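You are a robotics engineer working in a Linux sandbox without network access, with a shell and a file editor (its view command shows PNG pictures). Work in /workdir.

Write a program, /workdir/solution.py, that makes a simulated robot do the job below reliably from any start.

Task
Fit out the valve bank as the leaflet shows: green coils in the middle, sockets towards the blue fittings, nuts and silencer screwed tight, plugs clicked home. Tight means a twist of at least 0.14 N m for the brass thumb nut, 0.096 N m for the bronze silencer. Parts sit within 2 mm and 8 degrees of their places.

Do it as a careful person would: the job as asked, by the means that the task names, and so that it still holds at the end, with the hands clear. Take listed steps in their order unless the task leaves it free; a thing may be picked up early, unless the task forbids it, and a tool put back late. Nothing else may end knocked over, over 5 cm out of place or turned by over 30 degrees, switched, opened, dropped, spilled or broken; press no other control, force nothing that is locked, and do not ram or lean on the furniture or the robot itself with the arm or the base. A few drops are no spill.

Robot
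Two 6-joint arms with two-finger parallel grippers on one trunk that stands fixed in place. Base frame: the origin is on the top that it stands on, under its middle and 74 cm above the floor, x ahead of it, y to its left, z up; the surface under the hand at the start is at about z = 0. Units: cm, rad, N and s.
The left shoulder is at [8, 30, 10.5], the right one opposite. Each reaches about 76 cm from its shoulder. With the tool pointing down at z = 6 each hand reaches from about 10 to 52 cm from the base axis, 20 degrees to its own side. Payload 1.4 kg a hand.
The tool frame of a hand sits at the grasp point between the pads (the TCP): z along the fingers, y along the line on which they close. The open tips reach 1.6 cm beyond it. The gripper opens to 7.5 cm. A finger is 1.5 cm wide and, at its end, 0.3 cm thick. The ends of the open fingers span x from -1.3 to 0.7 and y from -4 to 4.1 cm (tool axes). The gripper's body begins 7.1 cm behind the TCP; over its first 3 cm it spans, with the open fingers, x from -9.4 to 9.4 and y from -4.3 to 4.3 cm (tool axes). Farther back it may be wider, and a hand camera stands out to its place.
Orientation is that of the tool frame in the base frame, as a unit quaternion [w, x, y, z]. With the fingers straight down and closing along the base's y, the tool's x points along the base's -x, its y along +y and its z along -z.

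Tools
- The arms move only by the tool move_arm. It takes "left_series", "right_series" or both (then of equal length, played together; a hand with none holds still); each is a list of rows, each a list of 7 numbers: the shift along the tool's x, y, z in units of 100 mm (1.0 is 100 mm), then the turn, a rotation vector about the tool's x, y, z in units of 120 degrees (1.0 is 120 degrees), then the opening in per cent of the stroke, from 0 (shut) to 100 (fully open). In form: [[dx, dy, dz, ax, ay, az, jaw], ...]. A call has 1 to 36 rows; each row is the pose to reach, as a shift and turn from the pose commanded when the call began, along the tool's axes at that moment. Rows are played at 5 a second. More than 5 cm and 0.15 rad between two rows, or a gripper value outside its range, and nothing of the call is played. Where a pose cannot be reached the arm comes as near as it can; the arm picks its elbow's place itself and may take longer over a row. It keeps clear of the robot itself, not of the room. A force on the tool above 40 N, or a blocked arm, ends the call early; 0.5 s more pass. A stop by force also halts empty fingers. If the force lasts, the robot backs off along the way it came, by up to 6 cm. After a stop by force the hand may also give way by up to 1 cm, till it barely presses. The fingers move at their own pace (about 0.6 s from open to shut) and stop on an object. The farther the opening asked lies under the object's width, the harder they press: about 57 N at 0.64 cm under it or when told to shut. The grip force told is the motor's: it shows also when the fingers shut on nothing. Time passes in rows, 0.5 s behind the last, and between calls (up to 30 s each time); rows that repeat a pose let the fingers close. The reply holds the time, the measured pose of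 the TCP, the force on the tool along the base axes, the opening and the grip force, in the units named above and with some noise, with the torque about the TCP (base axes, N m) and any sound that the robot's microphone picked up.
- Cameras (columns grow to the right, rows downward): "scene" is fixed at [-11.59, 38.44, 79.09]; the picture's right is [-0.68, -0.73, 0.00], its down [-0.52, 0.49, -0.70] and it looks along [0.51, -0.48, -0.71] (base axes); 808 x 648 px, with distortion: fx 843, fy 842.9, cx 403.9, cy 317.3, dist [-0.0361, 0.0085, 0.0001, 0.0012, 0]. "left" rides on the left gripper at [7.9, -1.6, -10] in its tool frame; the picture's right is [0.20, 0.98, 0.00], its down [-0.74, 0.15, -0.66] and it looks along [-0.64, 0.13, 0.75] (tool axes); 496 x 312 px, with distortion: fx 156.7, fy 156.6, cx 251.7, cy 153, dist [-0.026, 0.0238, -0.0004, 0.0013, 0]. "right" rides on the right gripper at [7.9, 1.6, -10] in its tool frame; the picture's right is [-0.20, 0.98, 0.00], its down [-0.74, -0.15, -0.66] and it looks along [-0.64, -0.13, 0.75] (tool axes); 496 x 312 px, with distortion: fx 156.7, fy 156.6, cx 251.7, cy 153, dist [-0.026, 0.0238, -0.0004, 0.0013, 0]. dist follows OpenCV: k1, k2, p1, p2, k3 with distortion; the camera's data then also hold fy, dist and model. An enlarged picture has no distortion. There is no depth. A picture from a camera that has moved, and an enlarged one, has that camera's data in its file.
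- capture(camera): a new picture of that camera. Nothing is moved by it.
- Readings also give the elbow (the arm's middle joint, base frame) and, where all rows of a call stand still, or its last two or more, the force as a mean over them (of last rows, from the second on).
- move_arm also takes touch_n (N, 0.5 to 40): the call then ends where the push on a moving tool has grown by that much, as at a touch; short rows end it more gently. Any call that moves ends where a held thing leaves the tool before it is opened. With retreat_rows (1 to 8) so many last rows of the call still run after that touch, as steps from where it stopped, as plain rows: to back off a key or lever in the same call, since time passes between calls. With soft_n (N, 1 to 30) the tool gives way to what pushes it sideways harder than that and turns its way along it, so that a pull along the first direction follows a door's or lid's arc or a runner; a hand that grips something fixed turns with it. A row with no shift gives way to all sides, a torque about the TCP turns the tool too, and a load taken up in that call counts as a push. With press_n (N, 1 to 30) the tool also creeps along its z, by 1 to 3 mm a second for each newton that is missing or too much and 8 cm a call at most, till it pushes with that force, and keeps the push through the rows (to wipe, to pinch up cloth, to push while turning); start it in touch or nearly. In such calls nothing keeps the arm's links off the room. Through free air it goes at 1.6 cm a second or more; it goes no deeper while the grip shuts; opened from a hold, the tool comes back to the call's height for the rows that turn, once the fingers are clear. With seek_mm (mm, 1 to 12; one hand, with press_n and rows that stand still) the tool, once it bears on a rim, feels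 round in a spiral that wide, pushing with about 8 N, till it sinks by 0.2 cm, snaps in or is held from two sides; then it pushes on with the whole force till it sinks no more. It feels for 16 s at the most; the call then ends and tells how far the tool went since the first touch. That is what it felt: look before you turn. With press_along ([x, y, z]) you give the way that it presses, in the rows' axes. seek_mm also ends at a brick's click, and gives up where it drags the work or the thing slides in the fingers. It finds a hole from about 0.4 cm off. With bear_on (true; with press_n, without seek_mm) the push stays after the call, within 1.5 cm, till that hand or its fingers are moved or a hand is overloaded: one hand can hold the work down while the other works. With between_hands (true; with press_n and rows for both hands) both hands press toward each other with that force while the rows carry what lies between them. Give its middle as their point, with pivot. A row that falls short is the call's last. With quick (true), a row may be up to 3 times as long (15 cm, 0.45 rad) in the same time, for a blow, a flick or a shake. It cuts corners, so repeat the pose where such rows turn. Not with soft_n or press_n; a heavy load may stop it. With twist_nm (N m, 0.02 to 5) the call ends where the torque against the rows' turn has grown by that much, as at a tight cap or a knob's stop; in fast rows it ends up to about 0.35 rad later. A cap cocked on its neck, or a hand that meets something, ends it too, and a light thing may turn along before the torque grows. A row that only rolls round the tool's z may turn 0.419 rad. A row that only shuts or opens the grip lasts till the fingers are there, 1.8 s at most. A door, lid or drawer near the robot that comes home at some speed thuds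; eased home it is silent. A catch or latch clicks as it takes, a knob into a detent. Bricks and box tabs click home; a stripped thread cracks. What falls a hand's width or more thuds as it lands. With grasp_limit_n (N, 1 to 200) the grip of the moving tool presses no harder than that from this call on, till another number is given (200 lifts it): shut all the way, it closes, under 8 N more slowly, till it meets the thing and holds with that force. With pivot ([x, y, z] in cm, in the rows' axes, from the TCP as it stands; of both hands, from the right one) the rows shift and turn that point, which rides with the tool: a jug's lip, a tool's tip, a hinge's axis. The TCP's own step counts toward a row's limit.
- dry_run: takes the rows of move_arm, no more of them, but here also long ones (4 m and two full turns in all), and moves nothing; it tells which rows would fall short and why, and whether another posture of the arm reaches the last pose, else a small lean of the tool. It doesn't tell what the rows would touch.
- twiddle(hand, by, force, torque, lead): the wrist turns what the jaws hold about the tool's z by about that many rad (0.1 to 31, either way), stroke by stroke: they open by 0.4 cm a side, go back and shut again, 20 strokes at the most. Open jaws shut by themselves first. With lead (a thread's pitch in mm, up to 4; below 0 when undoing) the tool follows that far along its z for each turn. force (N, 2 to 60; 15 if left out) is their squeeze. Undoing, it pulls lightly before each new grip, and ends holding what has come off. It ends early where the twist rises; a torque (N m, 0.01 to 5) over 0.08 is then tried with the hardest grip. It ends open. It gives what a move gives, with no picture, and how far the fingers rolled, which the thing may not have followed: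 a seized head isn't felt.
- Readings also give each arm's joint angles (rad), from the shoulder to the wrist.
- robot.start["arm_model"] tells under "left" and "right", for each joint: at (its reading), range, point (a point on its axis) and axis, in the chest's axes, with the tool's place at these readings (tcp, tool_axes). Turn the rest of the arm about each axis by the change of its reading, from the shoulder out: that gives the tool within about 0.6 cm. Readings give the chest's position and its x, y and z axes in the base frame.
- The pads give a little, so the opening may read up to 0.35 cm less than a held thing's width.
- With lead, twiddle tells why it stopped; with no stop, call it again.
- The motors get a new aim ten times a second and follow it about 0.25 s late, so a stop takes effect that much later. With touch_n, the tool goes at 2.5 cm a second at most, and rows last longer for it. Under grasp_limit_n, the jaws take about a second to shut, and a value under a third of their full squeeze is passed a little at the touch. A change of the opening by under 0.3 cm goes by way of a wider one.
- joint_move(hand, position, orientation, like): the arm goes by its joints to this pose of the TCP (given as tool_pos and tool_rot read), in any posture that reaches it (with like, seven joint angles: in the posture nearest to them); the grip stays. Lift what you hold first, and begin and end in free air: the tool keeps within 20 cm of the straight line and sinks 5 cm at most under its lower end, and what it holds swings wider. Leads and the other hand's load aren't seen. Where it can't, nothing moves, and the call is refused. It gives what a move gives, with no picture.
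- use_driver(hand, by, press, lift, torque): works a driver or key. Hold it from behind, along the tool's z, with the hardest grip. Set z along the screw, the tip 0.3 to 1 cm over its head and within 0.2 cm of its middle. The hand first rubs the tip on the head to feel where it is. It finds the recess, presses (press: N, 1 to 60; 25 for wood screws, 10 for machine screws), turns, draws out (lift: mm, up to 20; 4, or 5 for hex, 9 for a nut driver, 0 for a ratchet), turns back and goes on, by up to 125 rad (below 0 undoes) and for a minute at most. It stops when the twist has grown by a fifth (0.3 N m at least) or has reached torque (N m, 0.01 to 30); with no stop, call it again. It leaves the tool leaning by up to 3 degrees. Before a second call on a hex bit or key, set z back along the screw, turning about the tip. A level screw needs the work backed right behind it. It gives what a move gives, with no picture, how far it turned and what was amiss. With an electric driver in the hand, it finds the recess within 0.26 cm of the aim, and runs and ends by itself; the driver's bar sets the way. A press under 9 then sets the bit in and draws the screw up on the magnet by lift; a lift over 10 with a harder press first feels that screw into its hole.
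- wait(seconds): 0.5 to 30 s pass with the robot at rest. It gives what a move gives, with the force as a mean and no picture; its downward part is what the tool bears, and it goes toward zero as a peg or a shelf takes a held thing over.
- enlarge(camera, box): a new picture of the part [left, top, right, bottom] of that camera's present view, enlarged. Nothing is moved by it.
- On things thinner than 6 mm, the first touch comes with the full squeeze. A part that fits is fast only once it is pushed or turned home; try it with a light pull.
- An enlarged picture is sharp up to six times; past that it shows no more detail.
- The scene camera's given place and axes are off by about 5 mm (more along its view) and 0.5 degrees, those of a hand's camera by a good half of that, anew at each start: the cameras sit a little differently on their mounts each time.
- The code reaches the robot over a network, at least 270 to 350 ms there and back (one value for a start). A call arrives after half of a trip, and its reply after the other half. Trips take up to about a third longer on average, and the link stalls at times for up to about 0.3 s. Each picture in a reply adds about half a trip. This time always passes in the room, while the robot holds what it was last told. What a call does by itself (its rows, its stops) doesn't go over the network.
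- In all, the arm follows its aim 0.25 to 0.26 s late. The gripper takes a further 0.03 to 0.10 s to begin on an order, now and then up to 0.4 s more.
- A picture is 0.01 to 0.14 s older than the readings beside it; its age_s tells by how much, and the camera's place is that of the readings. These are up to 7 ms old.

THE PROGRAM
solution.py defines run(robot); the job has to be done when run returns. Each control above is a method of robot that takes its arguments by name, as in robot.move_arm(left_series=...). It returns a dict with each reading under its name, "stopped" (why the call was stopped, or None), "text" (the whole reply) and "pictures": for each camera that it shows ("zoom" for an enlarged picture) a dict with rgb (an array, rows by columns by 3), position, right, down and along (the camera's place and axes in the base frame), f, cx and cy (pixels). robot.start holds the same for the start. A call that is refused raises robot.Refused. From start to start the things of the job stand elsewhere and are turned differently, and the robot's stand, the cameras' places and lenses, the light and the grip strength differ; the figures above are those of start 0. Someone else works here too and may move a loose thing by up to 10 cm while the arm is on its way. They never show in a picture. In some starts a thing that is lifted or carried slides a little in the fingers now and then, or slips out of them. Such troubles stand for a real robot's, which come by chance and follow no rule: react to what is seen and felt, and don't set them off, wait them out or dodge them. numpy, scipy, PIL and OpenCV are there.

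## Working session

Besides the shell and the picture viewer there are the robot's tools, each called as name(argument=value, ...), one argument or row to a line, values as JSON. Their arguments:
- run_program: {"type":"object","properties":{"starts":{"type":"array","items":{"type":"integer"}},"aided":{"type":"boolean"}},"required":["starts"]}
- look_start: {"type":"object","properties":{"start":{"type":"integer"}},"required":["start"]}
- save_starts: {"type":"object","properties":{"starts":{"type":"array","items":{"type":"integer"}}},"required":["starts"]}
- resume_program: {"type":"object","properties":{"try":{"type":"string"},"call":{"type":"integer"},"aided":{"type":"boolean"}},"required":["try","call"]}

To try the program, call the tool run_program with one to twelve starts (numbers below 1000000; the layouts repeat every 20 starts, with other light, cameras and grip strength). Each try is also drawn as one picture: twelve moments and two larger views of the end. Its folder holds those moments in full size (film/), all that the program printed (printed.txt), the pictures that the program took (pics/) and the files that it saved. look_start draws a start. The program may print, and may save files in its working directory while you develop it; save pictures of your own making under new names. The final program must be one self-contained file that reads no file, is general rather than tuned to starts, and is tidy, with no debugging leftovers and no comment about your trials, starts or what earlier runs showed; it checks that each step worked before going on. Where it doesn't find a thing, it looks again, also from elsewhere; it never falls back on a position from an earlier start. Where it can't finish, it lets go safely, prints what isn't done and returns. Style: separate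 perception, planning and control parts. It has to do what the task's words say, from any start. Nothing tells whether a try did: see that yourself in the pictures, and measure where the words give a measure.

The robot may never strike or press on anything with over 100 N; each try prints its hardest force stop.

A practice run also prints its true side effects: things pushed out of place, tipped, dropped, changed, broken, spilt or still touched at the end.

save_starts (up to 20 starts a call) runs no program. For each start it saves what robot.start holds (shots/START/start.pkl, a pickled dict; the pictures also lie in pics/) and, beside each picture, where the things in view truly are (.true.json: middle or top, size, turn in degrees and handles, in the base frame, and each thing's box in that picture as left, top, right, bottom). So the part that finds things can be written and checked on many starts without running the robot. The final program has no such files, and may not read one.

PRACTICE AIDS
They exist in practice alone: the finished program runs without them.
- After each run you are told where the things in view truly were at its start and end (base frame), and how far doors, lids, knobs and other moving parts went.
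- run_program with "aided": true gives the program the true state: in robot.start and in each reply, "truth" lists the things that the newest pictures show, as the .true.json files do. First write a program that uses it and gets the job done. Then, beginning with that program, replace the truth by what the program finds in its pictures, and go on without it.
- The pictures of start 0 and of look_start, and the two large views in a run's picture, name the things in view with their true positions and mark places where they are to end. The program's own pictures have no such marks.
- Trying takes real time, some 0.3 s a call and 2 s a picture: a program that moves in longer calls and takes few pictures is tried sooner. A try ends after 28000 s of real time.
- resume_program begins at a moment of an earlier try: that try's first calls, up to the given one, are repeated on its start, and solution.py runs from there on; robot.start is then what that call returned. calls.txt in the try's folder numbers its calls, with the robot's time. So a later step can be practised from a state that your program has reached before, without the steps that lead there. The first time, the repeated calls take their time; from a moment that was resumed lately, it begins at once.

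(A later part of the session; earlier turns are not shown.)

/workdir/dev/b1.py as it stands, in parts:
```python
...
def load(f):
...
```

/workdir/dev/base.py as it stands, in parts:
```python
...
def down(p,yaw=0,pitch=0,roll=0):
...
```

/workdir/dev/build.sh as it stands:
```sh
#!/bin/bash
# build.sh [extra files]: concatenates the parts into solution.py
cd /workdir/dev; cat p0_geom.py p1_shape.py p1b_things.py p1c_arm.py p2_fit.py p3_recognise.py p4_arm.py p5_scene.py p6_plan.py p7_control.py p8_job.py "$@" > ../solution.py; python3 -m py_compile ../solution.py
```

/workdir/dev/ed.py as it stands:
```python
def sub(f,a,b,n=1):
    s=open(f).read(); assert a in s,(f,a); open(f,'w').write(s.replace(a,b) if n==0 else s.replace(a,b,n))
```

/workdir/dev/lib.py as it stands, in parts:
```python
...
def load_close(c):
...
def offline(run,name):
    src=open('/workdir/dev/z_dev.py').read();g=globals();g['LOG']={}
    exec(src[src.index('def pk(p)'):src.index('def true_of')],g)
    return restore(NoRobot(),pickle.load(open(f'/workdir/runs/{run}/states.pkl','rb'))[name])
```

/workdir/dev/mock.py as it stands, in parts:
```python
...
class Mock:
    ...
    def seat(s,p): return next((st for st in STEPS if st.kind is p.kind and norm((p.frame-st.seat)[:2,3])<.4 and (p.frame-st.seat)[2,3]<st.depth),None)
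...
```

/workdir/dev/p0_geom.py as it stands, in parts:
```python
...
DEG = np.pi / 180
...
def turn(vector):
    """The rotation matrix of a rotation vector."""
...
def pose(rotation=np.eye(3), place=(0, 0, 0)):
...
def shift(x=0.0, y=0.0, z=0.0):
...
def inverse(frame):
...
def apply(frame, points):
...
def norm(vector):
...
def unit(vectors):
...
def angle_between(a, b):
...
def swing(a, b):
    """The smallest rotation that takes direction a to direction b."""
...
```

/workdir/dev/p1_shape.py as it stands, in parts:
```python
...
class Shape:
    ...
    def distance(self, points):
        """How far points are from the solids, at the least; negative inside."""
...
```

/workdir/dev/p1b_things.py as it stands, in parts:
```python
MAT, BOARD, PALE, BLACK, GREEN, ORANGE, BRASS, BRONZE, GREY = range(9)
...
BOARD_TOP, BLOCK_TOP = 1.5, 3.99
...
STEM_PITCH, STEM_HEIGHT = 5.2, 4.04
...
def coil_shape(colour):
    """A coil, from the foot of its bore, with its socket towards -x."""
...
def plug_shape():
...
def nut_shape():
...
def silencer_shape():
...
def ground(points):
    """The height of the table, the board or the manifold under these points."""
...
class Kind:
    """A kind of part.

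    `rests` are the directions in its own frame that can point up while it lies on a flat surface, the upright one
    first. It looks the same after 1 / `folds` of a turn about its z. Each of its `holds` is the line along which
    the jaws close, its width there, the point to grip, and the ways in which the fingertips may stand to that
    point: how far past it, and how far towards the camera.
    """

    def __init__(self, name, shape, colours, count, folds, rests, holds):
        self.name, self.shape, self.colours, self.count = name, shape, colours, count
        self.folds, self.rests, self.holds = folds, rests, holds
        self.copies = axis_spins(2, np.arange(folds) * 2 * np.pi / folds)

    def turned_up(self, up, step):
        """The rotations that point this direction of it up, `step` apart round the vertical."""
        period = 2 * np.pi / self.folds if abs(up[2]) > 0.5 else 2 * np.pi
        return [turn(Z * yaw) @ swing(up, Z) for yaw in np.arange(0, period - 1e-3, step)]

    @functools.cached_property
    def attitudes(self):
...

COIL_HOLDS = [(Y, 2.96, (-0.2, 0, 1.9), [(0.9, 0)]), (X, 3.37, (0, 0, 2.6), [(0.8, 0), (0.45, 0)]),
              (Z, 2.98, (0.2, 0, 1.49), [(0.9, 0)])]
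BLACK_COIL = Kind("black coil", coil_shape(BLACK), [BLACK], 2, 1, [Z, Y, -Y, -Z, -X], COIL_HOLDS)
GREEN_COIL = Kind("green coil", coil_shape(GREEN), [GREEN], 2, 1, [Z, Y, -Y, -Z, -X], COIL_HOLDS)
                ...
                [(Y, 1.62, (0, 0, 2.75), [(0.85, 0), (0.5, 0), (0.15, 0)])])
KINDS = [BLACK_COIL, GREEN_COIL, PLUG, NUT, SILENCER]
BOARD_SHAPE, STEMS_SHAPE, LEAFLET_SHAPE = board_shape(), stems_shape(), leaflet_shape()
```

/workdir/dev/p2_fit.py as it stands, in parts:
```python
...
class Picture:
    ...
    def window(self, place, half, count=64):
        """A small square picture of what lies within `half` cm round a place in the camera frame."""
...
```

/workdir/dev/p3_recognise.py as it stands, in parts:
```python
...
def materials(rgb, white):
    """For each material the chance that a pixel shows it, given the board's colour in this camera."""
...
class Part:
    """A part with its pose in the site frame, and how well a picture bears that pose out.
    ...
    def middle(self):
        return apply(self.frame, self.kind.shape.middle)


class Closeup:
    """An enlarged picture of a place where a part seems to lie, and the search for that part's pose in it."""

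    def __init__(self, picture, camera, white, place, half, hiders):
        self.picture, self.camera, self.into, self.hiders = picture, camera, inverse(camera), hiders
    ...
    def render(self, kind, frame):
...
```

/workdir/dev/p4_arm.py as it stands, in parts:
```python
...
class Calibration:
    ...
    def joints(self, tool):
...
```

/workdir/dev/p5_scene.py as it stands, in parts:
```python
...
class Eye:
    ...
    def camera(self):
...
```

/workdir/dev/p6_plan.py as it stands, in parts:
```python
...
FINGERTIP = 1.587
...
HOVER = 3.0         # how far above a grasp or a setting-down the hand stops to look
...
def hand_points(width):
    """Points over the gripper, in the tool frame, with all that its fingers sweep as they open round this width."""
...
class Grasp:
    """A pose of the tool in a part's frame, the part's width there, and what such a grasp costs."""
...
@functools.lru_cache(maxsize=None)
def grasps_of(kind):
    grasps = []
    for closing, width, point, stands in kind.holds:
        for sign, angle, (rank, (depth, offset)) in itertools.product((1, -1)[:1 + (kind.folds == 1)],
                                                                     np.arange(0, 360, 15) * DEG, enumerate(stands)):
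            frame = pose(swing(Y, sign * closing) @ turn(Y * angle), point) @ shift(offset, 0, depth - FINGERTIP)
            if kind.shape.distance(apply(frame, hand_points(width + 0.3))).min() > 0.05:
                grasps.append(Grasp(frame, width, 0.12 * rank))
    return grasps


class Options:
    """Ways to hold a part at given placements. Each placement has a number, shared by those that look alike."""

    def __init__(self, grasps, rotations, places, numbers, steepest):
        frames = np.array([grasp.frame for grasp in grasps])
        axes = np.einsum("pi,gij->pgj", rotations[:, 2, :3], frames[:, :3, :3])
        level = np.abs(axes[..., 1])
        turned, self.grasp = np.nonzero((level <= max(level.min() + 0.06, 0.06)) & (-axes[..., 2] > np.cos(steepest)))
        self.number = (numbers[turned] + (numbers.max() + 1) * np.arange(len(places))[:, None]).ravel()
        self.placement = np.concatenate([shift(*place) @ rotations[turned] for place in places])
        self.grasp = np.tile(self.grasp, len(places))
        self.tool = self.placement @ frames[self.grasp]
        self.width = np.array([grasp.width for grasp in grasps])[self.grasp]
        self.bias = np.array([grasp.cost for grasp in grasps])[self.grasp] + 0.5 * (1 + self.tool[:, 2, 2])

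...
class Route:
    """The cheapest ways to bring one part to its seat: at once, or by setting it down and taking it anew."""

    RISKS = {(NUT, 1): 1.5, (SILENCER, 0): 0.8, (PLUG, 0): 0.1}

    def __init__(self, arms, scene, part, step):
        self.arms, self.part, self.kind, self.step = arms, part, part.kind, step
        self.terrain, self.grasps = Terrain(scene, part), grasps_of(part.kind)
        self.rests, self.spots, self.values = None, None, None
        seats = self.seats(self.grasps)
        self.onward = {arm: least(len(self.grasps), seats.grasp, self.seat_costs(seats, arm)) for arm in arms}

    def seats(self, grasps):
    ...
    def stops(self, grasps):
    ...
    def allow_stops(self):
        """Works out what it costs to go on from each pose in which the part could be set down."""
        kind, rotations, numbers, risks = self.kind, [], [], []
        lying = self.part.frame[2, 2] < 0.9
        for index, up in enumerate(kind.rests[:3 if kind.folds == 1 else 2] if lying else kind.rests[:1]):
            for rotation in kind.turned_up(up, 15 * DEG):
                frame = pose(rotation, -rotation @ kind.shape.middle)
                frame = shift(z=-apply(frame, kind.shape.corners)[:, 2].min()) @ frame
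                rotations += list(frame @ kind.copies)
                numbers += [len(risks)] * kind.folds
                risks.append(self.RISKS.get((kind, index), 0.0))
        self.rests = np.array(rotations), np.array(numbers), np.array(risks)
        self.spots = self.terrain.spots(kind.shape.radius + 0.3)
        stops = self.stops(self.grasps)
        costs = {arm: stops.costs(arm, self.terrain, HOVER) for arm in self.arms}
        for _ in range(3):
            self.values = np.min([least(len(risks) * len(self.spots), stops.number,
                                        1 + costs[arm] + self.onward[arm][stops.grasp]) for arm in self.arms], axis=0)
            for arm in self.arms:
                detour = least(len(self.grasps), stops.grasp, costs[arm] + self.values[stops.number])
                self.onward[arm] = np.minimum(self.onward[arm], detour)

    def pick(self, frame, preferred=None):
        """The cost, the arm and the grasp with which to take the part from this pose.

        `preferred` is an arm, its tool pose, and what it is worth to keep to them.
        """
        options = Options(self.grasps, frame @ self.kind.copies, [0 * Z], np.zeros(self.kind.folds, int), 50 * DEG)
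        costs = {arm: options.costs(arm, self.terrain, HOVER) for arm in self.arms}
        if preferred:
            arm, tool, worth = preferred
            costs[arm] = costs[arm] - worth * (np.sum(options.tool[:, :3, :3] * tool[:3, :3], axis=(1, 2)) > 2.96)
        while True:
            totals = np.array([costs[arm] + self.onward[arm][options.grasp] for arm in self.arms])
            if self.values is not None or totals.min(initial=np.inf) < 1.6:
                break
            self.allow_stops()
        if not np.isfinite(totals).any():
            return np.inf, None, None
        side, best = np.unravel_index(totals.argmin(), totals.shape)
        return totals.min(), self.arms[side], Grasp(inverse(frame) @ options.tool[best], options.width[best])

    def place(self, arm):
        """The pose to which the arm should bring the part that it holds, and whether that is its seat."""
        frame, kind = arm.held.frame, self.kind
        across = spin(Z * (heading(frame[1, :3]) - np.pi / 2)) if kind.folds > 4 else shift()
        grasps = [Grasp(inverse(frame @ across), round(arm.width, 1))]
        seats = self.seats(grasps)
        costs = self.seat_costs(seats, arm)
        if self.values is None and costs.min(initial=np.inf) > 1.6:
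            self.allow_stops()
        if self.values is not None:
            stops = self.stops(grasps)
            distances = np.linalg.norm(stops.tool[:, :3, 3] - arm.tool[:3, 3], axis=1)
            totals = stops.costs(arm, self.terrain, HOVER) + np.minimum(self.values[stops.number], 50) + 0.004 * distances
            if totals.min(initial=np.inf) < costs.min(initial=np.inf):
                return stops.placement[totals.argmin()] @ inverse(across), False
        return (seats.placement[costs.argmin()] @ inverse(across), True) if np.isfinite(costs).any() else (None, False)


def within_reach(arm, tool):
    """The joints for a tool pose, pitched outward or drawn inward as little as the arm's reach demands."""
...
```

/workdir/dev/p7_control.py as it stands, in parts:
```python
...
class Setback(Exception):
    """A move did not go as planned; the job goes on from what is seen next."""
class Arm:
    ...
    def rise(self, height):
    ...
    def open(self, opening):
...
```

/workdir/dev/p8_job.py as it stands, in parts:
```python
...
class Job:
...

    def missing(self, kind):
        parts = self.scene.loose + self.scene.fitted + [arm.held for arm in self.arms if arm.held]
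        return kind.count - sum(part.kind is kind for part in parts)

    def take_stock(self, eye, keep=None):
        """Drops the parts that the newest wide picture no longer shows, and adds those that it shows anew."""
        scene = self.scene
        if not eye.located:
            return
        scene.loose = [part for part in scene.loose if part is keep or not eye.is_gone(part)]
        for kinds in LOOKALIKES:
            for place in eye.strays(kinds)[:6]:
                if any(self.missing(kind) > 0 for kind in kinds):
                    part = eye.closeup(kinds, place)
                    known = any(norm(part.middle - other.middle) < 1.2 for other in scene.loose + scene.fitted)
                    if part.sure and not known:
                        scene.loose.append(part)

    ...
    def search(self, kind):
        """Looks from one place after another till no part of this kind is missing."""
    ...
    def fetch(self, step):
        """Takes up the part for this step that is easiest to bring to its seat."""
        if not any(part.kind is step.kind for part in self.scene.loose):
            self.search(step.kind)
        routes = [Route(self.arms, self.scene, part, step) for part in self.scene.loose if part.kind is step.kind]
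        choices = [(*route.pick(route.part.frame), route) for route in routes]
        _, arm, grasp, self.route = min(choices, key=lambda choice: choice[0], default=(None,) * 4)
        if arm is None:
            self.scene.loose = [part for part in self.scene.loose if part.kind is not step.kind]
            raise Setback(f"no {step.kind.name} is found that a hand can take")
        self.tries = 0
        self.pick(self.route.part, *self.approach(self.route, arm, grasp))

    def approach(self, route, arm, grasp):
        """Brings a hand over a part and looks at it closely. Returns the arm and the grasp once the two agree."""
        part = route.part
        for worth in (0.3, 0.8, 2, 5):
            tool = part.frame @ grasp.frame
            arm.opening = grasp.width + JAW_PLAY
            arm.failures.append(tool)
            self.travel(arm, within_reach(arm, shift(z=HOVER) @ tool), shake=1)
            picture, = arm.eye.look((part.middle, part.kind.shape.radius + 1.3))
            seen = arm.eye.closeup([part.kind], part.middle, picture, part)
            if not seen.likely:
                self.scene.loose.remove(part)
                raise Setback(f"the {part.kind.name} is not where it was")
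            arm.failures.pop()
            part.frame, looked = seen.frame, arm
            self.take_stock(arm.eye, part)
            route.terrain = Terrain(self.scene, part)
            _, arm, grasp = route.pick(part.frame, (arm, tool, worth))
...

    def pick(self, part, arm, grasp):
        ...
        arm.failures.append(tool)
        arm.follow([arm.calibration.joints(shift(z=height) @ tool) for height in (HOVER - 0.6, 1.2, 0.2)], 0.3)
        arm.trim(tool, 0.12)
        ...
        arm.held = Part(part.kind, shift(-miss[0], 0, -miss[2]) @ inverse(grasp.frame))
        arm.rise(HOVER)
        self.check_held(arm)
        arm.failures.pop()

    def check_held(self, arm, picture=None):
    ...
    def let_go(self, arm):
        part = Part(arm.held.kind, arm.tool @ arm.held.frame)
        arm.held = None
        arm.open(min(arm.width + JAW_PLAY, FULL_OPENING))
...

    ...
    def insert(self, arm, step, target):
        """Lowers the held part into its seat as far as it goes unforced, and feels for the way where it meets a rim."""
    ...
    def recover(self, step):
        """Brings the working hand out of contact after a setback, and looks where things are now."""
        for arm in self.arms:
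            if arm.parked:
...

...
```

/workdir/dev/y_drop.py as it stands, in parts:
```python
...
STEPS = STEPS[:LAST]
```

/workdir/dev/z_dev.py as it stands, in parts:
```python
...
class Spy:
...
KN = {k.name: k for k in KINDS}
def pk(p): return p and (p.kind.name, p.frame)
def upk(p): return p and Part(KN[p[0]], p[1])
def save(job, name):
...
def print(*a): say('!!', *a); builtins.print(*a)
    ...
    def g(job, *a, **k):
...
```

View /workdir/v/a.png

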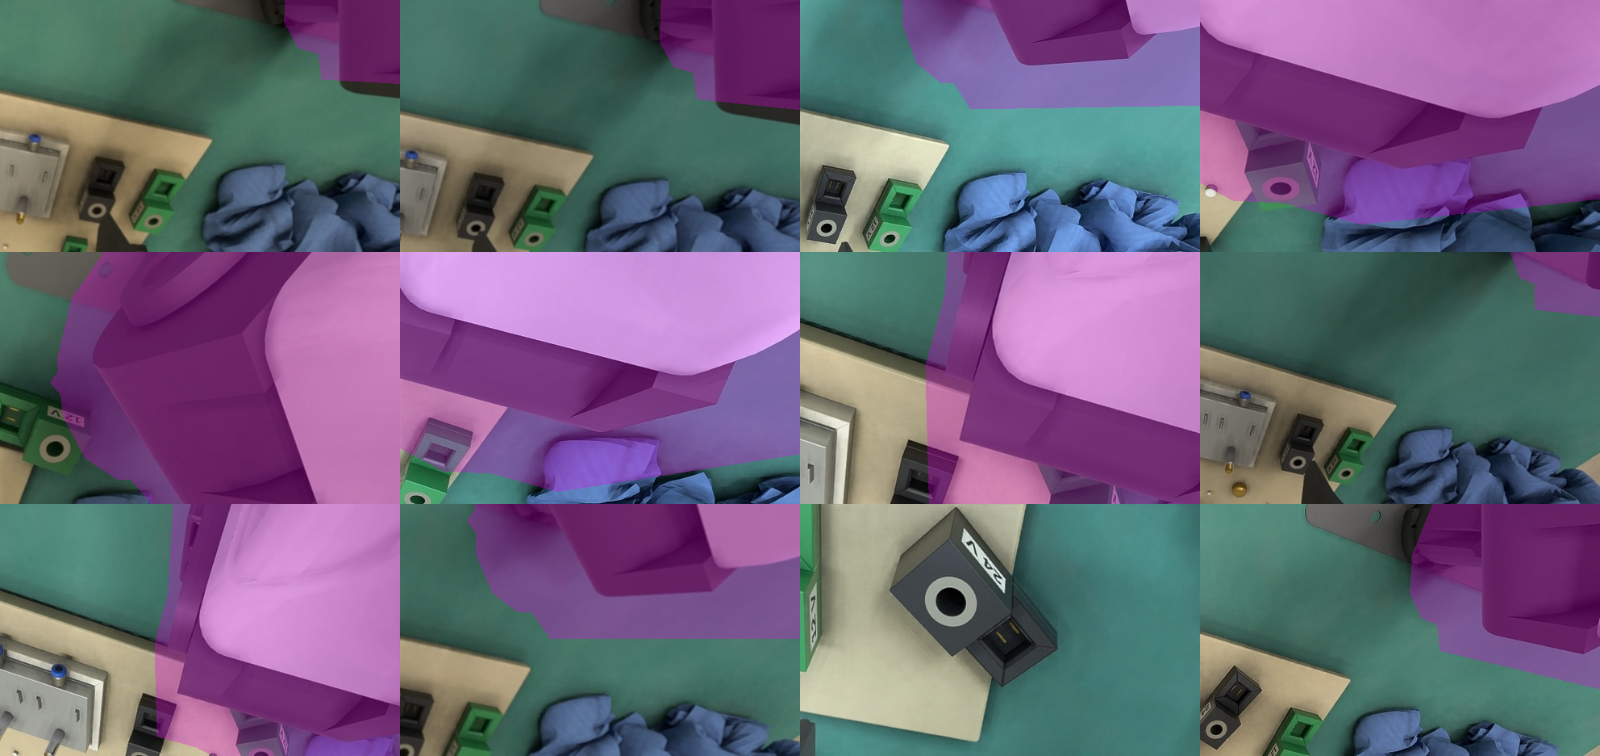

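```bash
cd /workdir/dev; cat > /tmp/e2.py <<'E'
import sys; sys.path.insert(0,'/workdir/dev')
from ed import sub
# --- kinds: rests and spare holds
sub('p1b_things.py','''    `rests` are the directions in its own frame that can point up while it lies on a flat surface, the upright one
    first. It looks the same after 1 / `folds` of a turn about its z. Each of its `holds` is the line along which
    the jaws close, its width there, the point to grip, and the ways in which the fingertips may stand to that
    point: how far past it, and how far towards the camera.
    """

    def __init__(self, name, shape, colours, count, folds, rests, holds):
        self.name, self.shape, self.colours, self.count = name, shape, colours, count
        self.folds, self.rests, self.holds = folds, rests, holds
''','''    `rests` are the directions in its own frame that can point up while it lies on a flat surface, from upright to
    upside down. It looks the same after 1 / `folds` of a turn about its z. Each of its `holds` is the line along
    which the jaws close, its width there, the point to grip, and the ways in which the fingertips may stand to that
    point: how far past it, and how far towards the camera. `spares` are poorer holds, for a part that is hemmed in.
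    """

    def __init__(self, name, shape, colours, count, folds, rests, holds, spares):
        self.name, self.shape, self.colours, self.count = name, shape, colours, count
        self.folds, self.rests, self.holds = folds, rests, holds
        self.spares = [(closing, width, point, [(0.5, 0), (0.1, 0)]) for closing, width, point in spares]
''')
s=open('p1b_things.py').read(); a=s.index('BLACK_COIL = Kind'); b=s.index('KINDS = [')
open('p1b_things.py','w').write(s[:a]+'''COIL_SPARES = ([(Y, 2.96, (x, 0, 2.2)) for x in (-0.9, 0.9)] + [(Y, 2.96, (x, 0, 0.7)) for x in (0.9, -0.8, -2.4, -3.9)]
               + [(X, 6.37, (-1.51, y, 0.7)) for y in (-0.7, 0, 0.7)] + [(X, 3.37, (0, y, 2.4)) for y in (-0.7, 0.7)]
               + [(Z, 2.98, (x, y, 1.49)) for x in (-0.9, 0.9) for y in (-0.7, 0.7)]
               + [(Z, 1.44, (x, y, 0.72)) for x in (-2.8, -4.0) for y in (-0.9, 0.9)])
BLACK_COIL = Kind("black coil", coil_shape(BLACK), [BLACK], 2, 1, [Z, Y, -Y, -X, -Z], COIL_HOLDS, COIL_SPARES)
GREEN_COIL = Kind("green coil", coil_shape(GREEN), [GREEN], 2, 1, [Z, Y, -Y, -X, -Z], COIL_HOLDS, COIL_SPARES)
PLUG = Kind("plug", plug_shape(), [ORANGE], 4, 4, [Z, X, -Z],
            [(Y, 2.05, (0, 0, 2.4), [(1.0, 0.35), (0.65, 0), (0.35, 0)])],
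            [(Y, 2.05, (0, 0, 1.4)), (Y, 2.05, (0, 0, 2.9)), (Z, 3.4, (0, 0, 1.7))])
NUT = Kind("nut", nut_shape(), [BRASS], 4, 24, [Z, X, -Z], [(Y, 2.17, (0, 0, 0.75), [(0.5, 0), (0.3, 0), (0.1, 0)])],
           [(Z, 1.38, (0, 0, 0.69))])
SILENCER = Kind("silencer", silencer_shape(), [BRASS, BRONZE], 1, 24, [Z, unit(Y - 0.07 * Z), -Z],
                [(Y, 1.62, (0, 0, 2.75), [(0.85, 0), (0.5, 0), (0.15, 0)])],
                [(Y, 2.08, (0, 0, 1.2)), (Z, 3.6, (0, 0, 1.8))])
'''+s[b:])
# --- planning
sub('p6_plan.py','''def grasps_of(kind):
    grasps = []
    for closing, width, point, stands in kind.holds:
        for sign, angle, (rank, (depth, offset)) in itertools.product((1, -1)[:1 + (kind.folds == 1)],
                                                                     np.arange(0, 360, 15) * DEG, enumerate(stands)):
            frame = pose(swing(Y, sign * closing) @ turn(Y * angle), point) @ shift(offset, 0, depth - FINGERTIP)
            if kind.shape.distance(apply(frame, hand_points(width + 0.3))).min() > 0.05:
                grasps.append(Grasp(frame, width, 0.12 * rank))
    return grasps
''','''def grasps_of(kind, makeshift=False):
    """The grasps of a kind of part. Makeshift ones also use its spare holds, and the jaws open less widely."""
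    grasps = []
    for closing, width, point, stands in kind.holds + kind.spares * makeshift:
        signs = (1, -1) if kind.folds == 1 or closing is Z else (1,)
        for sign, angle, (rank, (depth, offset)) in itertools.product(signs, range(0, 360, 15), enumerate(stands)):
            frame = pose(swing(Y, sign * closing) @ turn(Y * angle * DEG), point) @ shift(offset, 0, depth - FINGERTIP)
            if kind.shape.distance(apply(frame, hand_points(width + 0.3))).min() > 0.05:
                grasps.append(Grasp(frame, width - 0.5 * makeshift, 0.12 * rank))
    return grasps


def backed_off(tool, distance):
    """A tool pose drawn back from a grasp, as nearly upward as the faces of the pads allow."""
    return shift(*distance * unit(Z - tool[2, 1] * tool[:3, 1])) @ tool
''')
sub('p6_plan.py','''    """Ways to hold a part at given placements. Each placement has a number, shared by those that look alike."""

    def __init__(self, grasps, rotations, places, numbers, steepest):''','''    """Ways to hold a part at given placements. Each placement has a number, shared by those that look alike.

    The tool leans by `steepest` at the most, and its jaws close along a line within `slant` of the most level one.
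    """

    def __init__(self, grasps, rotations, places, numbers, steepest, slant=0.06):''')
sub('p6_plan.py','''np.nonzero((level <= max(level.min() + 0.06, 0.06)) & (-axes''','''np.nonzero((level <= level.min() + slant) & (-axes''')
sub('p6_plan.py','''kind.rests[:3 if kind.folds == 1 else 2] if lying''','''kind.rests[:-1] if lying''')
sub('p6_plan.py','''RISKS = {(NUT, 1): 1.5, (SILENCER, 0): 0.8, (PLUG, 0): 0.1}
''','''RISKS = {(NUT, 1): 1.5, (SILENCER, 0): 0.8, (PLUG, 0): 0.1}     # of setting a kind down on one of its rests
    MAKESHIFT = 6.0     # the cost of going on from a makeshift grasp
''')
s=open('p6_plan.py').read(); a=s.index('    def pick(self, frame'); b=s.index('    def place(self, arm)')
open('p6_plan.py','w').write(s[:a]+'''    def takings(self, grasps, frame, slant, preferred):
        """The ways to take the part from this pose, and what each costs each arm."""
        options = Options(grasps, frame @ self.kind.copies, [0 * Z], np.zeros(self.kind.folds, int), 50 * DEG, slant)
        costs = np.array([options.costs(arm, self.terrain, HOVER) for arm in self.arms])
        if preferred:
            arm, tool, worth = preferred
            alike = np.sum(options.tool[:, :3, :3] * tool[:3, :3], axis=(1, 2)) > 2.96
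            near = np.linalg.norm(options.tool[:, :3, 3] - tool[:3, 3], axis=1) < 1.0
            costs[self.arms.index(arm)] -= worth * alike * (0.5 + 0.5 * near)
        return options, costs

    def pick(self, frame, preferred=None):
        """The cost, the arm and the grasp with which to take the part from this pose.

        `preferred` is an arm, its tool pose, and what it is worth to keep to them.
        """
        options, costs = self.takings(self.grasps, frame, 0.06, preferred)
        while True:
            totals = costs + [self.onward[arm][options.grasp] for arm in self.arms]
            if self.values is not None or totals.min(initial=np.inf) < 1.6:
                break
            self.allow_stops()
        if totals.min(initial=np.inf) > self.MAKESHIFT - (preferred[2] if preferred else 0):
            others, costs = self.takings(grasps_of(self.kind, True), frame, 0.5, preferred)
            costs += self.MAKESHIFT + 2 * np.abs(others.tool[:, 2, 1])
            if costs.min(initial=np.inf) < totals.min(initial=np.inf):
                options, totals = others, costs
        if not np.isfinite(totals).any():
            return np.inf, None, None
        side, best = np.unravel_index(totals.argmin(), totals.shape)
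        return totals.min(), self.arms[side], Grasp(inverse(frame) @ options.tool[best], options.width[best])

'''+s[b:])
sub('p6_plan.py','''            totals = stops.costs(arm, self.terrain, HOVER) + np.minimum(self.values[stops.number], 50) + 0.004 * distances
''','''            totals = stops.costs(arm, self.terrain, HOVER) + self.values[stops.number].clip(max=50) + 0.004 * distances
''')
# --- part
sub('p3_recognise.py','''        return apply(self.frame, self.kind.shape.middle)

''','''        return apply(self.frame, self.kind.shape.middle)

    @property
    def on_manifold(self):
        return ground(apply(self.frame, self.kind.shape.points)).max() == BLOCK_TOP

''')
# --- job
sub('p8_job.py','''    def missing(self, kind):
        parts = self.scene.loose + self.scene.fitted + [arm.held for arm in self.arms if arm.held]
''','''    def missing(self, kind, support=0.0):
        """How many parts of a kind are neither fitted, nor held, nor seen with this much support."""
        parts = [part for part in self.scene.loose if part.support >= support]
        parts += self.scene.fitted + [arm.held for arm in self.arms if arm.held]
''')
sub('p8_job.py','if any(self.missing(kind) > 0 for kind in kinds):','if any(self.missing(kind, 0.65) > 0 for kind in kinds):')
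sub('p8_job.py','''        """Takes up the part for this step that is easiest to bring to its seat."""
        if not any(part.kind is step.kind for part in self.scene.loose):
            self.search(step.kind)
        routes = [Route(self.arms, self.scene, part, step) for part in self.scene.loose if part.kind is step.kind]
''','''        """Takes up a part for this step: one that lies in the way, or else the one easiest to bring to its seat."""
        self.search(step.kind)
        parts = [part for part in self.scene.loose if part.kind is step.kind]
        parts = [part for part in parts if part.on_manifold] or parts
        routes = [Route(self.arms, self.scene, part, step) for part in parts]
''')
sub('p8_job.py','''within_reach(arm, shift(z=HOVER) @ tool), shake=1)
            picture, =''','''within_reach(arm, backed_off(tool, HOVER)), shake=1)
            picture, =''')
sub('p8_job.py','''                self.scene.loose.remove(part)
                raise Setback(f"the {part.kind.name} is not where''','''                raise Setback(f"the {part.kind.name} is not where''')
sub('p8_job.py','''arm.calibration.joints(shift(z=height) @ tool) for height in (HOVER''','''arm.calibration.joints(backed_off(tool, height)) for height in (HOVER''')
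sub('p8_job.py','''        arm.rise(HOVER)
        self.check_held(arm)''','''        arm.rise(STEM_HEIGHT + 0.7 if part.on_manifold else HOVER)
        self.check_held(arm)''')
sub('p8_job.py','''        """Brings the working hand out of contact after a setback, and looks where things are now."""
''','''        """Brings the working hand out of contact after a setback, and looks anew for the part that it was after."""
        self.scene.loose = [part for part in self.scene.loose if not self.route or part is not self.route.part]
''')
sub('p8_job.py','''        part = Part(arm.held.kind, arm.tool @ arm.held.frame)
''','''        part = Part(arm.held.kind, arm.tool @ arm.held.frame, support=arm.held.support)
''')
sub('z_dev.py','def pk(p): return p and (p.kind.name, p.frame)\ndef upk(p): return p and Part(KN[p[0]], p[1])','def pk(p): return p and (p.kind.name, p.frame)\ndef upk(p): return p and Part(KN[p[0]], p[1], 1, .7, .7)')
E
python3 /tmp/e2.py; ./build.sh z_dev.py; awk 'length>120{print FILENAME": "FNR}' p[0-9]*.py
for r in 60 62 63 68 72; do echo $r; grep "STATE rec\|route.*cost \(inf\|[1-9][0-9]\)" ../runs/030_start$r/log.txt | awk '{$2="";print}' | head -14 | tr '\n' ';'; echo; done
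```

```text
60
60  STATE rec 60;78  STATE rec 78;94  STATE rec 94;161  STATE rec 161;176  STATE rec 176;176  route [ 7.34 11.52 3. ] cost 41.24 left cpu 1.8;191  STATE rec 191;191  route [ 7.34 11.52 3. ] cost 41.05 left cpu 1.9;207  route [ 7.34 11.52 3. ] cost 41.05 left cpu 1.9;233  route [ 7.34 11.52 3. ] cost 41.09 left cpu 2.0;267  route [ 7.34 11.52 3. ] cost 41.00 left cpu 2.1;270  route [ 7.32 11.52 2.99] cost 40.70 left cpu 0.0;276  STATE rec 276;276  route [ 7.32 11.52 2.99] cost 41.07 left cpu 2.0;
62
60  STATE rec 60;60  route [17.98 31.16 1.46] cost 29.90 left cpu 1.9;103  STATE rec 103;103  route [7.59 4.36 4.71] cost 10.76 right cpu 1.7;125  STATE rec 125;125  route [7.59 4.36 4.71] cost 11.07 right cpu 2.2;142  STATE rec 142;142  route [7.59 4.36 4.71] cost 34.43 right cpu 2.0;142  route [1.94 7.28 5.7 ] cost 38.63 left cpu 0.9;146  route [7.52 4.34 4.68] cost 35.12 right cpu 0.0;153  STATE rec 153;153  route [1.94 7.28 5.7 ] cost 38.63 left cpu 0.8;157  route [1.94 7.27 5.68] cost 38.34 left cpu 0.0;164  STATE rec 164;
63
88  STATE rec 88;103  STATE rec 103;120  STATE rec 120;120  route [-2.62 17.85 3.1 ] cost 38.66 left cpu 0.8;202  STATE rec 202;202  route [11.91 0.53 2.96] cost inf None cpu 1.8;207  STATE rec 207;207  route [11.91 0.53 2.98] cost inf None cpu 1.8;212  STATE rec 212;212  route [11.91 0.52 2.98] cost inf None cpu 1.9;217  STATE rec 217;217  route [11.91 0.53 2.98] cost inf None cpu 1.9;222  STATE rec 222;222  route [11.91 0.53 3. ] cost inf None cpu 1.7;
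68
115  STATE rec 115;130  STATE rec 130;145  STATE rec 145;214  STATE rec 214;214  route [11.73 -1.53 4.19] cost inf None cpu 1.7;218  STATE rec 218;237  route [14.18 -2.36 3.01] cost inf None cpu 1.6;241  STATE rec 241;241  route [14.19 -2.44 2.97] cost inf None cpu 1.8;245  STATE rec 245;245  route [14.24 -2.47 2.92] cost inf None cpu 1.7;249  STATE rec 249;249  route [14.23 -2.46 2.92] cost inf None cpu 1.7;253  STATE rec 253;
72
88  STATE rec 88;103  STATE rec 103;119  STATE rec 119;119  route [ 9.41 12.84 2.96] cost 31.48 left cpu 1.8;119  route [0.57 7.03 5.59] cost 40.24 left cpu 2.0;122  route [ 9.4 12.86 2.95] cost 31.21 left cpu 0.0;137  route [0.57 7.03 5.59] cost 40.41 left cpu 2.0;137  route [-2.71 21.66 3. ] cost 30.42 right cpu 2.0;141  route [-2.65 21.59 3.08] cost 30.12 right cpu 0.0;163  route [0.57 7.03 5.59] cost 40.18 left cpu 2.0;163  route [ 13.32 -14.72 2.91] cost 29.00 right cpu 0.9;166  route [ 13.39 -14.92 2.95] cost 28.70 right cpu 0.0;182  route [0.57 7.03 5.59] cost 40.18 left cpu 1.9;182  route [ 13.23 -14.7 2.99] cost 28.99 right cpu 0.8;
```

```bash
cd /workdir/dev; cat > an12.py <<'E'
from lib import *
t=time.process_time(); print({k.name:(len(grasps_of(k)),len(grasps_of(k,True))) for k in KINDS},time.process_time()-t)
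for r,ns in (('030_start60',['rec 176','rec 276']),('030_start62',['rec 60','rec 103','rec 142']),('030_start63',['rec 120','rec 202']),('030_start68',['rec 214','rec 241']),('030_start72',['rec 119']),('029_start55',['rec 62','rec 76'])):
  for n in ns:
    job=offline(r,n); step=[s for s in STEPS if s not in job.done][0]
    for p in job.scene.loose:
        if p.kind is step.kind:
            t=time.process_time(); R=Route(job.arms,job.scene,p,step); c,arm,g=R.pick(p.frame)
            print(r[-2:],n,step.name,p.middle,'tilt %.0f'%(angle_between(p.frame[:3,2],Z)/DEG),'man',p.on_manifold,'cost %.1f'%c,arm and arm.side,g and (g.width,apply(g.frame,Z*1.2),(p.frame@g.frame)[2,1:3]),'cpu %.1f'%(time.process_time()-t))
E
python3 an12.py
```

```text
{'black coil': (146, 1714), 'green coil': (146, 1714), 'plug': (72, 264), 'nut': (72, 168), 'silencer': (72, 216)} 0.44478574
60 rec 176 coil 2 [ 1.15 19.45  2.97] tilt 90 man False cost 2.6 left (np.float64(2.98), array([ 0.2 , -0.51,  1.49]), array([-0., -1.])) cpu 2.7
60 rec 176 coil 2 [ 7.34 11.52  3.  ] tilt 90 man False cost 6.1 left (np.float64(5.87), array([-1.51,  0.59,  0.73]), array([ 0.  , -0.97])) cpu 2.6
60 rec 276 coil 3 [ 7.32 11.52  2.99] tilt 90 man False cost 6.2 left (np.float64(5.87), array([-1.51,  0.59,  0.7 ]), array([ 0., -1.])) cpu 2.5
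62 rec 60 coil 1 [17.98 31.16  1.46] tilt 90 man False cost 6.0 left (np.float64(2.87), array([-0.  ,  0.41,  2.6 ]), array([ 0., -1.])) cpu 2.9
62 rec 60 coil 1 [ 0.18 10.39  5.58] tilt 0 man True cost 0.4 left (np.float64(2.96), array([-0.2 ,  0.  ,  1.39]), array([ 0., -1.])) cpu 0.1
62 rec 103 coil 2 [-9.32 26.74  1.58] tilt 0 man False cost 3.9 left (np.float64(3.37), array([0.  , 0.03, 2.55]), array([-0.  , -0.86])) cpu 1.1
62 rec 103 coil 2 [7.59 4.36 4.71] tilt 90 man False cost 2.7 left (np.float64(2.96), array([0.31, 0.  , 1.9 ]), array([-0., -1.])) cpu 2.8
62 rec 142 coil 2 [7.59 4.36 4.71] tilt 90 man False cost 6.0 right (np.float64(0.94), array([-3.89, -0.87,  0.72]), array([ 0.01, -0.97])) cpu 2.6
62 rec 142 coil 2 [1.94 7.28 5.7 ] tilt 5 man True cost 6.5 left (np.float64(2.87), array([-0.  , -0.03,  2.55]), array([-0.09, -0.86])) cpu 1.0
63 rec 120 coil 2 [-2.62 17.85  3.1 ] tilt 1 man False cost 6.0 left (np.float64(2.87), array([-0.  ,  0.7 ,  2.29]), array([ 0., -1.])) cpu 1.0
63 rec 120 coil 2 [-0.08  4.99  8.07] tilt 24 man True cost 0.3 left (np.float64(2.96), array([-0.2 ,  0.  ,  1.39]), array([ 0.09, -0.92])) cpu 0.1
63 rec 202 coil 4 [11.91  0.53  2.96] tilt 180 man False cost 6.0 left (np.float64(2.46), array([ 0.87, -0.  ,  0.81]), array([ 0.  , -0.97])) cpu 2.4
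68 rec 214 coil 4 [11.73 -1.53  4.19] tilt 156 man False cost 3.5 left (np.float64(2.96), array([ 0.16, -0.  ,  2.26]), array([ 0.11, -0.92])) cpu 2.4
68 rec 241 coil 4 [14.19 -2.44  2.97] tilt 161 man False cost 6.0 left (np.float64(2.46), array([0.84, 0.  , 2.3 ]), array([ 0.01, -0.98])) cpu 2.4
72 rec 119 coil 2 [ 9.41 12.84  2.96] tilt 90 man False cost 6.0 left (np.float64(2.48), array([-0.9 , -0.59,  1.49]), array([-0., -1.])) cpu 2.5
72 rec 119 coil 2 [0.57 7.03 5.59] tilt 90 man True cost 6.0 left (np.float64(0.94), array([-3.97, -0.79,  0.72]), array([-0.  , -0.97])) cpu 2.6
55 rec 62 coil 1 [-0.52 18.53  3.1 ] tilt 0 man False cost 0.7 left (np.float64(2.96), array([-0.2 ,  0.  ,  1.39]), array([ 0., -1.])) cpu 0.1
55 rec 62 coil 1 [ 4.81 18.83  3.05] tilt 90 man False cost 6.0 left (np.float64(5.87), array([-1.51, -0.59,  0.7 ]), array([-0., -1.])) cpu 2.9
55 rec 76 coil 1 [ 4.81 18.83  3.05] tilt 90 man False cost 3.6 left (np.float64(2.98), array([0.33, 0.5 , 1.49]), array([ 0.  , -0.97])) cpu 2.8
55 rec 76 coil 1 [ 5.29 14.17  4.65] tilt 32 man True cost 4.6 right (np.float64(3.37), array([0.  , 0.36, 2.39]), array([ 0.41, -0.72])) cpu 3.0
```

```bash
cd /workdir/dev; cat > /tmp/e3.py <<'E'
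import sys; sys.path.insert(0,'/workdir/dev')
from ed import sub
sub('p1b_things.py','COIL_HOLDS = [(Y, 2.96, (-0.2, 0, 1.9), [(0.9, 0)]),','COIL_HOLDS = [(Y, 2.96, (-0.2, 0, 1.9), [(0.9, 0), (0.1, 0)]),')
sub('p6_plan.py','''                grasps.append(Grasp(frame, width - 0.5 * makeshift, 0.12 * rank))''','''                off_centre = norm(np.subtract(point, kind.holds[0][2]))
                grasps.append(Grasp(frame, width - 0.5 * makeshift, 0.12 * rank + 0.15 * makeshift * off_centre))''')
sub('p6_plan.py','''        if totals.min(initial=np.inf) > self.MAKESHIFT - (preferred[2] if preferred else 0):
            others, costs = self.takings(grasps_of(self.kind, True), frame, 0.5, preferred)
            costs += self.MAKESHIFT + 2 * np.abs(others.tool[:, 2, 1])
''','''        if totals.min(initial=np.inf) > 1.6:
            others, costs = self.takings(grasps_of(self.kind, True), frame, 0.5, preferred)
            costs += self.MAKESHIFT + np.min([*self.onward.values()]) + 2 * np.abs(others.tool[:, 2, 1])
''')
E
python3 /tmp/e3.py; python3 an12.py | cut -c1-170
cat > an13.py <<'E'
from lib import *
rows=[]
for d in sorted(glob.glob('/workdir/runs/02[69]*')+glob.glob('/workdir/runs/030*')):
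    L=pickle.load(open(d+'/log.pkl','rb'))
    for i,c in enumerate(L['close']):
        if c['result'][3]>.6:
            cu,kinds,ex=load_close(c); k=KN[c['result'][0]]; im=cu.render(k,c['result'][1]); b=np.isin(im,k.colours)&cu.clear
            ch=materials(cu.window.rgb,c['args'][1])
            if b.sum()>50: rows.append((k.name,d[-11:],i,c['cls'],ch[k.colours].sum(0)[b].mean(),ch[:,b].mean(1)))
pickle.dump(rows,open('/tmp/rows.pkl','wb'))
for k in KN:
    r=sorted([x for x in rows if x[0]==k],key=lambda x:x[4]); print(k,len(r),np.percentile([x[4] for x in r],[1,5,25,50]))
    for x in r[:7]: print('   ',x[1:4],'%.2f'%x[4],x[5])
E
python3 an13.py
```

```text
{'black coil': (194, 1762), 'green coil': (194, 1762), 'plug': (72, 264), 'nut': (72, 168), 'silencer': (72, 216)} 0.50417691
60 rec 176 coil 2 [ 1.15 19.45  2.97] tilt 90 man False cost 2.6 left (np.float64(2.98), array([ 0.2 , -0.51,  1.49]), array([-0., -1.])) cpu 3.5
60 rec 176 coil 2 [ 7.34 11.52  3.  ] tilt 90 man False cost 6.7 left (np.float64(5.87), array([-1.51,  0.59,  0.73]), array([ 0.  , -0.97])) cpu 3.4
60 rec 276 coil 3 [ 7.32 11.52  2.99] tilt 90 man False cost 6.6 left (np.float64(5.87), array([-1.51,  0.59,  0.7 ]), array([ 0., -1.])) cpu 3.4
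62 rec 60 coil 1 [17.98 31.16  1.46] tilt 90 man False cost 29.9 left (np.float64(3.37), array([0.  , 0.29, 2.31]), array([-0. , -0.7])) cpu 3.2
62 rec 60 coil 1 [ 0.18 10.39  5.58] tilt 0 man True cost 0.4 left (np.float64(2.96), array([-0.2 ,  0.  ,  1.39]), array([ 0., -1.])) cpu 0.1
62 rec 103 coil 2 [-9.32 26.74  1.58] tilt 0 man False cost 1.6 left (np.float64(2.96), array([-0.27,  0.  ,  2.18]), array([-0.  , -0.97])) cpu 1.2
62 rec 103 coil 2 [7.59 4.36 4.71] tilt 90 man False cost 2.7 left (np.float64(2.96), array([0.31, 0.  , 1.9 ]), array([-0., -1.])) cpu 3.0
62 rec 142 coil 2 [7.59 4.36 4.71] tilt 90 man False cost 26.2 left (np.float64(2.96), array([0.31, 0.  , 1.9 ]), array([-0., -1.])) cpu 3.1
62 rec 142 coil 2 [1.94 7.28 5.7 ] tilt 5 man True cost 6.8 left (np.float64(2.87), array([-0.  , -0.03,  2.55]), array([-0.09, -0.86])) cpu 1.2
63 rec 120 coil 2 [-2.62 17.85  3.1 ] tilt 1 man False cost 38.7 left (np.float64(3.37), array([-0.  ,  0.  ,  2.19]), array([-0., -1.])) cpu 1.2
63 rec 120 coil 2 [-0.08  4.99  8.07] tilt 24 man True cost 0.3 left (np.float64(2.96), array([-0.2 ,  0.  ,  1.39]), array([ 0.09, -0.92])) cpu 0.1
63 rec 202 coil 4 [11.91  0.53  2.96] tilt 180 man False cost 6.3 left (np.float64(2.46), array([-0.13, -0.  ,  1.62]), array([ 0.  , -0.97])) cpu 2.7
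68 rec 214 coil 4 [11.73 -1.53  4.19] tilt 156 man False cost 3.4 left (np.float64(2.96), array([-0.4, -0. ,  1.7]), array([ 0.11, -0.92])) cpu 2.7
68 rec 241 coil 4 [14.19 -2.44  2.97] tilt 161 man False cost 6.3 right (np.float64(2.46), array([-0.06,  0.  ,  1.65]), array([ 0.01, -0.98])) cpu 2.8
72 rec 119 coil 2 [ 9.41 12.84  2.96] tilt 90 man False cost 31.5 left (np.float64(3.37), array([0.  , 0.41, 2.6 ]), array([-0., -1.])) cpu 2.9
72 rec 119 coil 2 [0.57 7.03 5.59] tilt 90 man True cost 6.6 left (np.float64(5.87), array([-1.51,  0.11,  0.7 ]), array([-0.01, -1.  ])) cpu 2.9
55 rec 62 coil 1 [-0.52 18.53  3.1 ] tilt 0 man False cost 0.5 left (np.float64(2.96), array([-0.2 , -0.  ,  2.19]), array([ 0., -1.])) cpu 0.1
55 rec 62 coil 1 [ 4.81 18.83  3.05] tilt 90 man False cost 6.5 left (np.float64(5.87), array([-1.51, -0.59,  0.7 ]), array([-0., -1.])) cpu 3.2
55 rec 76 coil 1 [ 4.81 18.83  3.05] tilt 90 man False cost 3.6 left (np.float64(2.98), array([0.33, 0.5 , 1.49]), array([ 0.  , -0.97])) cpu 3.4
55 rec 76 coil 1 [ 5.29 14.17  4.65] tilt 32 man True cost 4.6 right (np.float64(3.37), array([0.  , 0.36, 2.39]), array([ 0.41, -0.72])) cpu 3.5
black coil 416 [0.23 0.61 0.81 0.87]
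    ('029_start55', 37, 'HeldCloseup') 0.14 [0.12 0.   0.72 0.14 0.   0.   0.   0.   0.  ]
    ('029_start55', 36, 'HeldCloseup') 0.16 [0.14 0.   0.68 0.16 0.   0.   0.   0.   0.  ]
    ('029_start55', 38, 'HeldCloseup') 0.16 [0.12 0.   0.69 0.16 0.   0.   0.   0.   0.  ]
    ('029_start55', 56, 'HeldCloseup') 0.19 [0.09 0.01 0.69 0.19 0.   0.   0.   0.   0.  ]
    ('030_start69', 59, 'HeldCloseup') 0.21 [0.   0.09 0.69 0.21 0.   0.   0.   0.   0.  ]
    ('029_start42', 35, 'HeldCloseup') 0.38 [0.   0.09 0.52 0.38 0.   0.   0.01 0.   0.  ]
    ('026_start36', 42, 'HeldCloseup') 0.51 [0.03 0.11 0.29 0.51 0.   0.   0.02 0.   0.  ]
green coil 626 [0.38 0.58 0.84 0.87]
    ('030_start62', 28, 'HeldCloseup') 0.24 [0.39 0.05 0.08 0.13 0.24 0.   0.03 0.   0.  ]
    ('030_start62', 27, 'HeldCloseup') 0.27 [0.38 0.03 0.07 0.15 0.27 0.   0.03 0.   0.  ]
    ('030_start76', 41, 'HeldCloseup') 0.28 [0.42 0.04 0.05 0.08 0.28 0.   0.04 0.   0.  ]
    ('030_start69', 39, 'HeldCloseup') 0.28 [0.39 0.04 0.06 0.08 0.28 0.   0.05 0.   0.  ]
    ('029_start42', 27, 'HeldCloseup') 0.32 [0.36 0.03 0.03 0.17 0.32 0.   0.02 0.   0.  ]
    ('030_start76', 48, 'HeldCloseup') 0.35 [0.26 0.07 0.05 0.1  0.35 0.   0.05 0.   0.  ]
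    ('030_start60', 46, 'HeldCloseup') 0.38 [0.33 0.06 0.04 0.08 0.38 0.   0.03 0.   0.  ]
plug 597 [0.65 0.78 0.86 0.89]
    ('029_start41', 87, 'HeldCloseup') 0.25 [0.   0.66 0.04 0.01 0.   0.25 0.02 0.01 0.  ]
    ('026_start33', 85, 'HeldCloseup') 0.33 [0.   0.58 0.   0.01 0.   0.33 0.05 0.03 0.  ]
    ('029_start55', 109, 'HeldCloseup') 0.56 [0.   0.13 0.02 0.01 0.   0.56 0.04 0.23 0.  ]
    ('029_start47', 71, 'Closeup') 0.61 [0.   0.01 0.   0.01 0.   0.61 0.03 0.32 0.  ]
    ('026_start29', 77, 'Closeup') 0.63 [0.01 0.26 0.01 0.01 0.   0.63 0.03 0.03 0.  ]
    ('029_start46', 78, 'HeldCloseup') 0.64 [0.   0.08 0.02 0.03 0.   0.64 0.02 0.17 0.  ]
    ('029_start46', 75, 'HeldCloseup') 0.65 [0.01 0.03 0.   0.03 0.01 0.65 0.04 0.21 0.  ]
nut 506 [0.78 0.81 0.85 0.87]
    ('029_start55', 86, 'HeldCloseup') 0.50 [0.   0.18 0.22 0.03 0.01 0.   0.5  0.04 0.  ]
    ('030_start65', 10, 'Closeup') 0.70 [0.05 0.11 0.07 0.02 0.02 0.   0.7  0.01 0.  ]
    ('029_start44', 54, 'Closeup') 0.72 [0.01 0.13 0.   0.03 0.01 0.01 0.72 0.08 0.  ]
    ('026_start20', 8, 'Closeup') 0.75 [0.01 0.02 0.06 0.01 0.01 0.11 0.75 0.01 0.  ]
    ('029_start54', 57, 'Closeup') 0.77 [0.   0.02 0.   0.   0.   0.08 0.77 0.12 0.  ]
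    ('029_start47', 48, 'HeldCloseup') 0.78 [0.03 0.01 0.01 0.04 0.09 0.   0.78 0.02 0.  ]
    ('030_start60', 8, 'Closeup') 0.79 [0.05 0.   0.   0.02 0.11 0.   0.79 0.   0.  ]
silencer 69 [0.75 0.83 0.87 0.88]
    ('026_start37', 109, 'HeldCloseup') 0.73 [0.   0.05 0.1  0.04 0.   0.07 0.14 0.59 0.  ]
    ('026_start37', 107, 'Closeup') 0.76 [0.   0.09 0.03 0.04 0.   0.07 0.17 0.59 0.  ]
    ('026_start33', 99, 'Closeup') 0.82 [0.03 0.01 0.   0.04 0.07 0.01 0.32 0.5  0.  ]
    ('030_start63', 35, 'Closeup') 0.83 [0.03 0.01 0.   0.05 0.04 0.01 0.49 0.34 0.  ]
    ('026_start37', 8, 'Closeup') 0.83 [0.02 0.03 0.01 0.03 0.05 0.02 0.57 0.26 0.  ]
    ('026_start37', 96, 'Closeup') 0.84 [0.01 0.04 0.02 0.04 0.02 0.03 0.68 0.16 0.  ]
    ('026_start30', 60, 'Closeup') 0.84 [0.01 0.05 0.02 0.01 0.01 0.06 0.3  0.54 0.  ]
```

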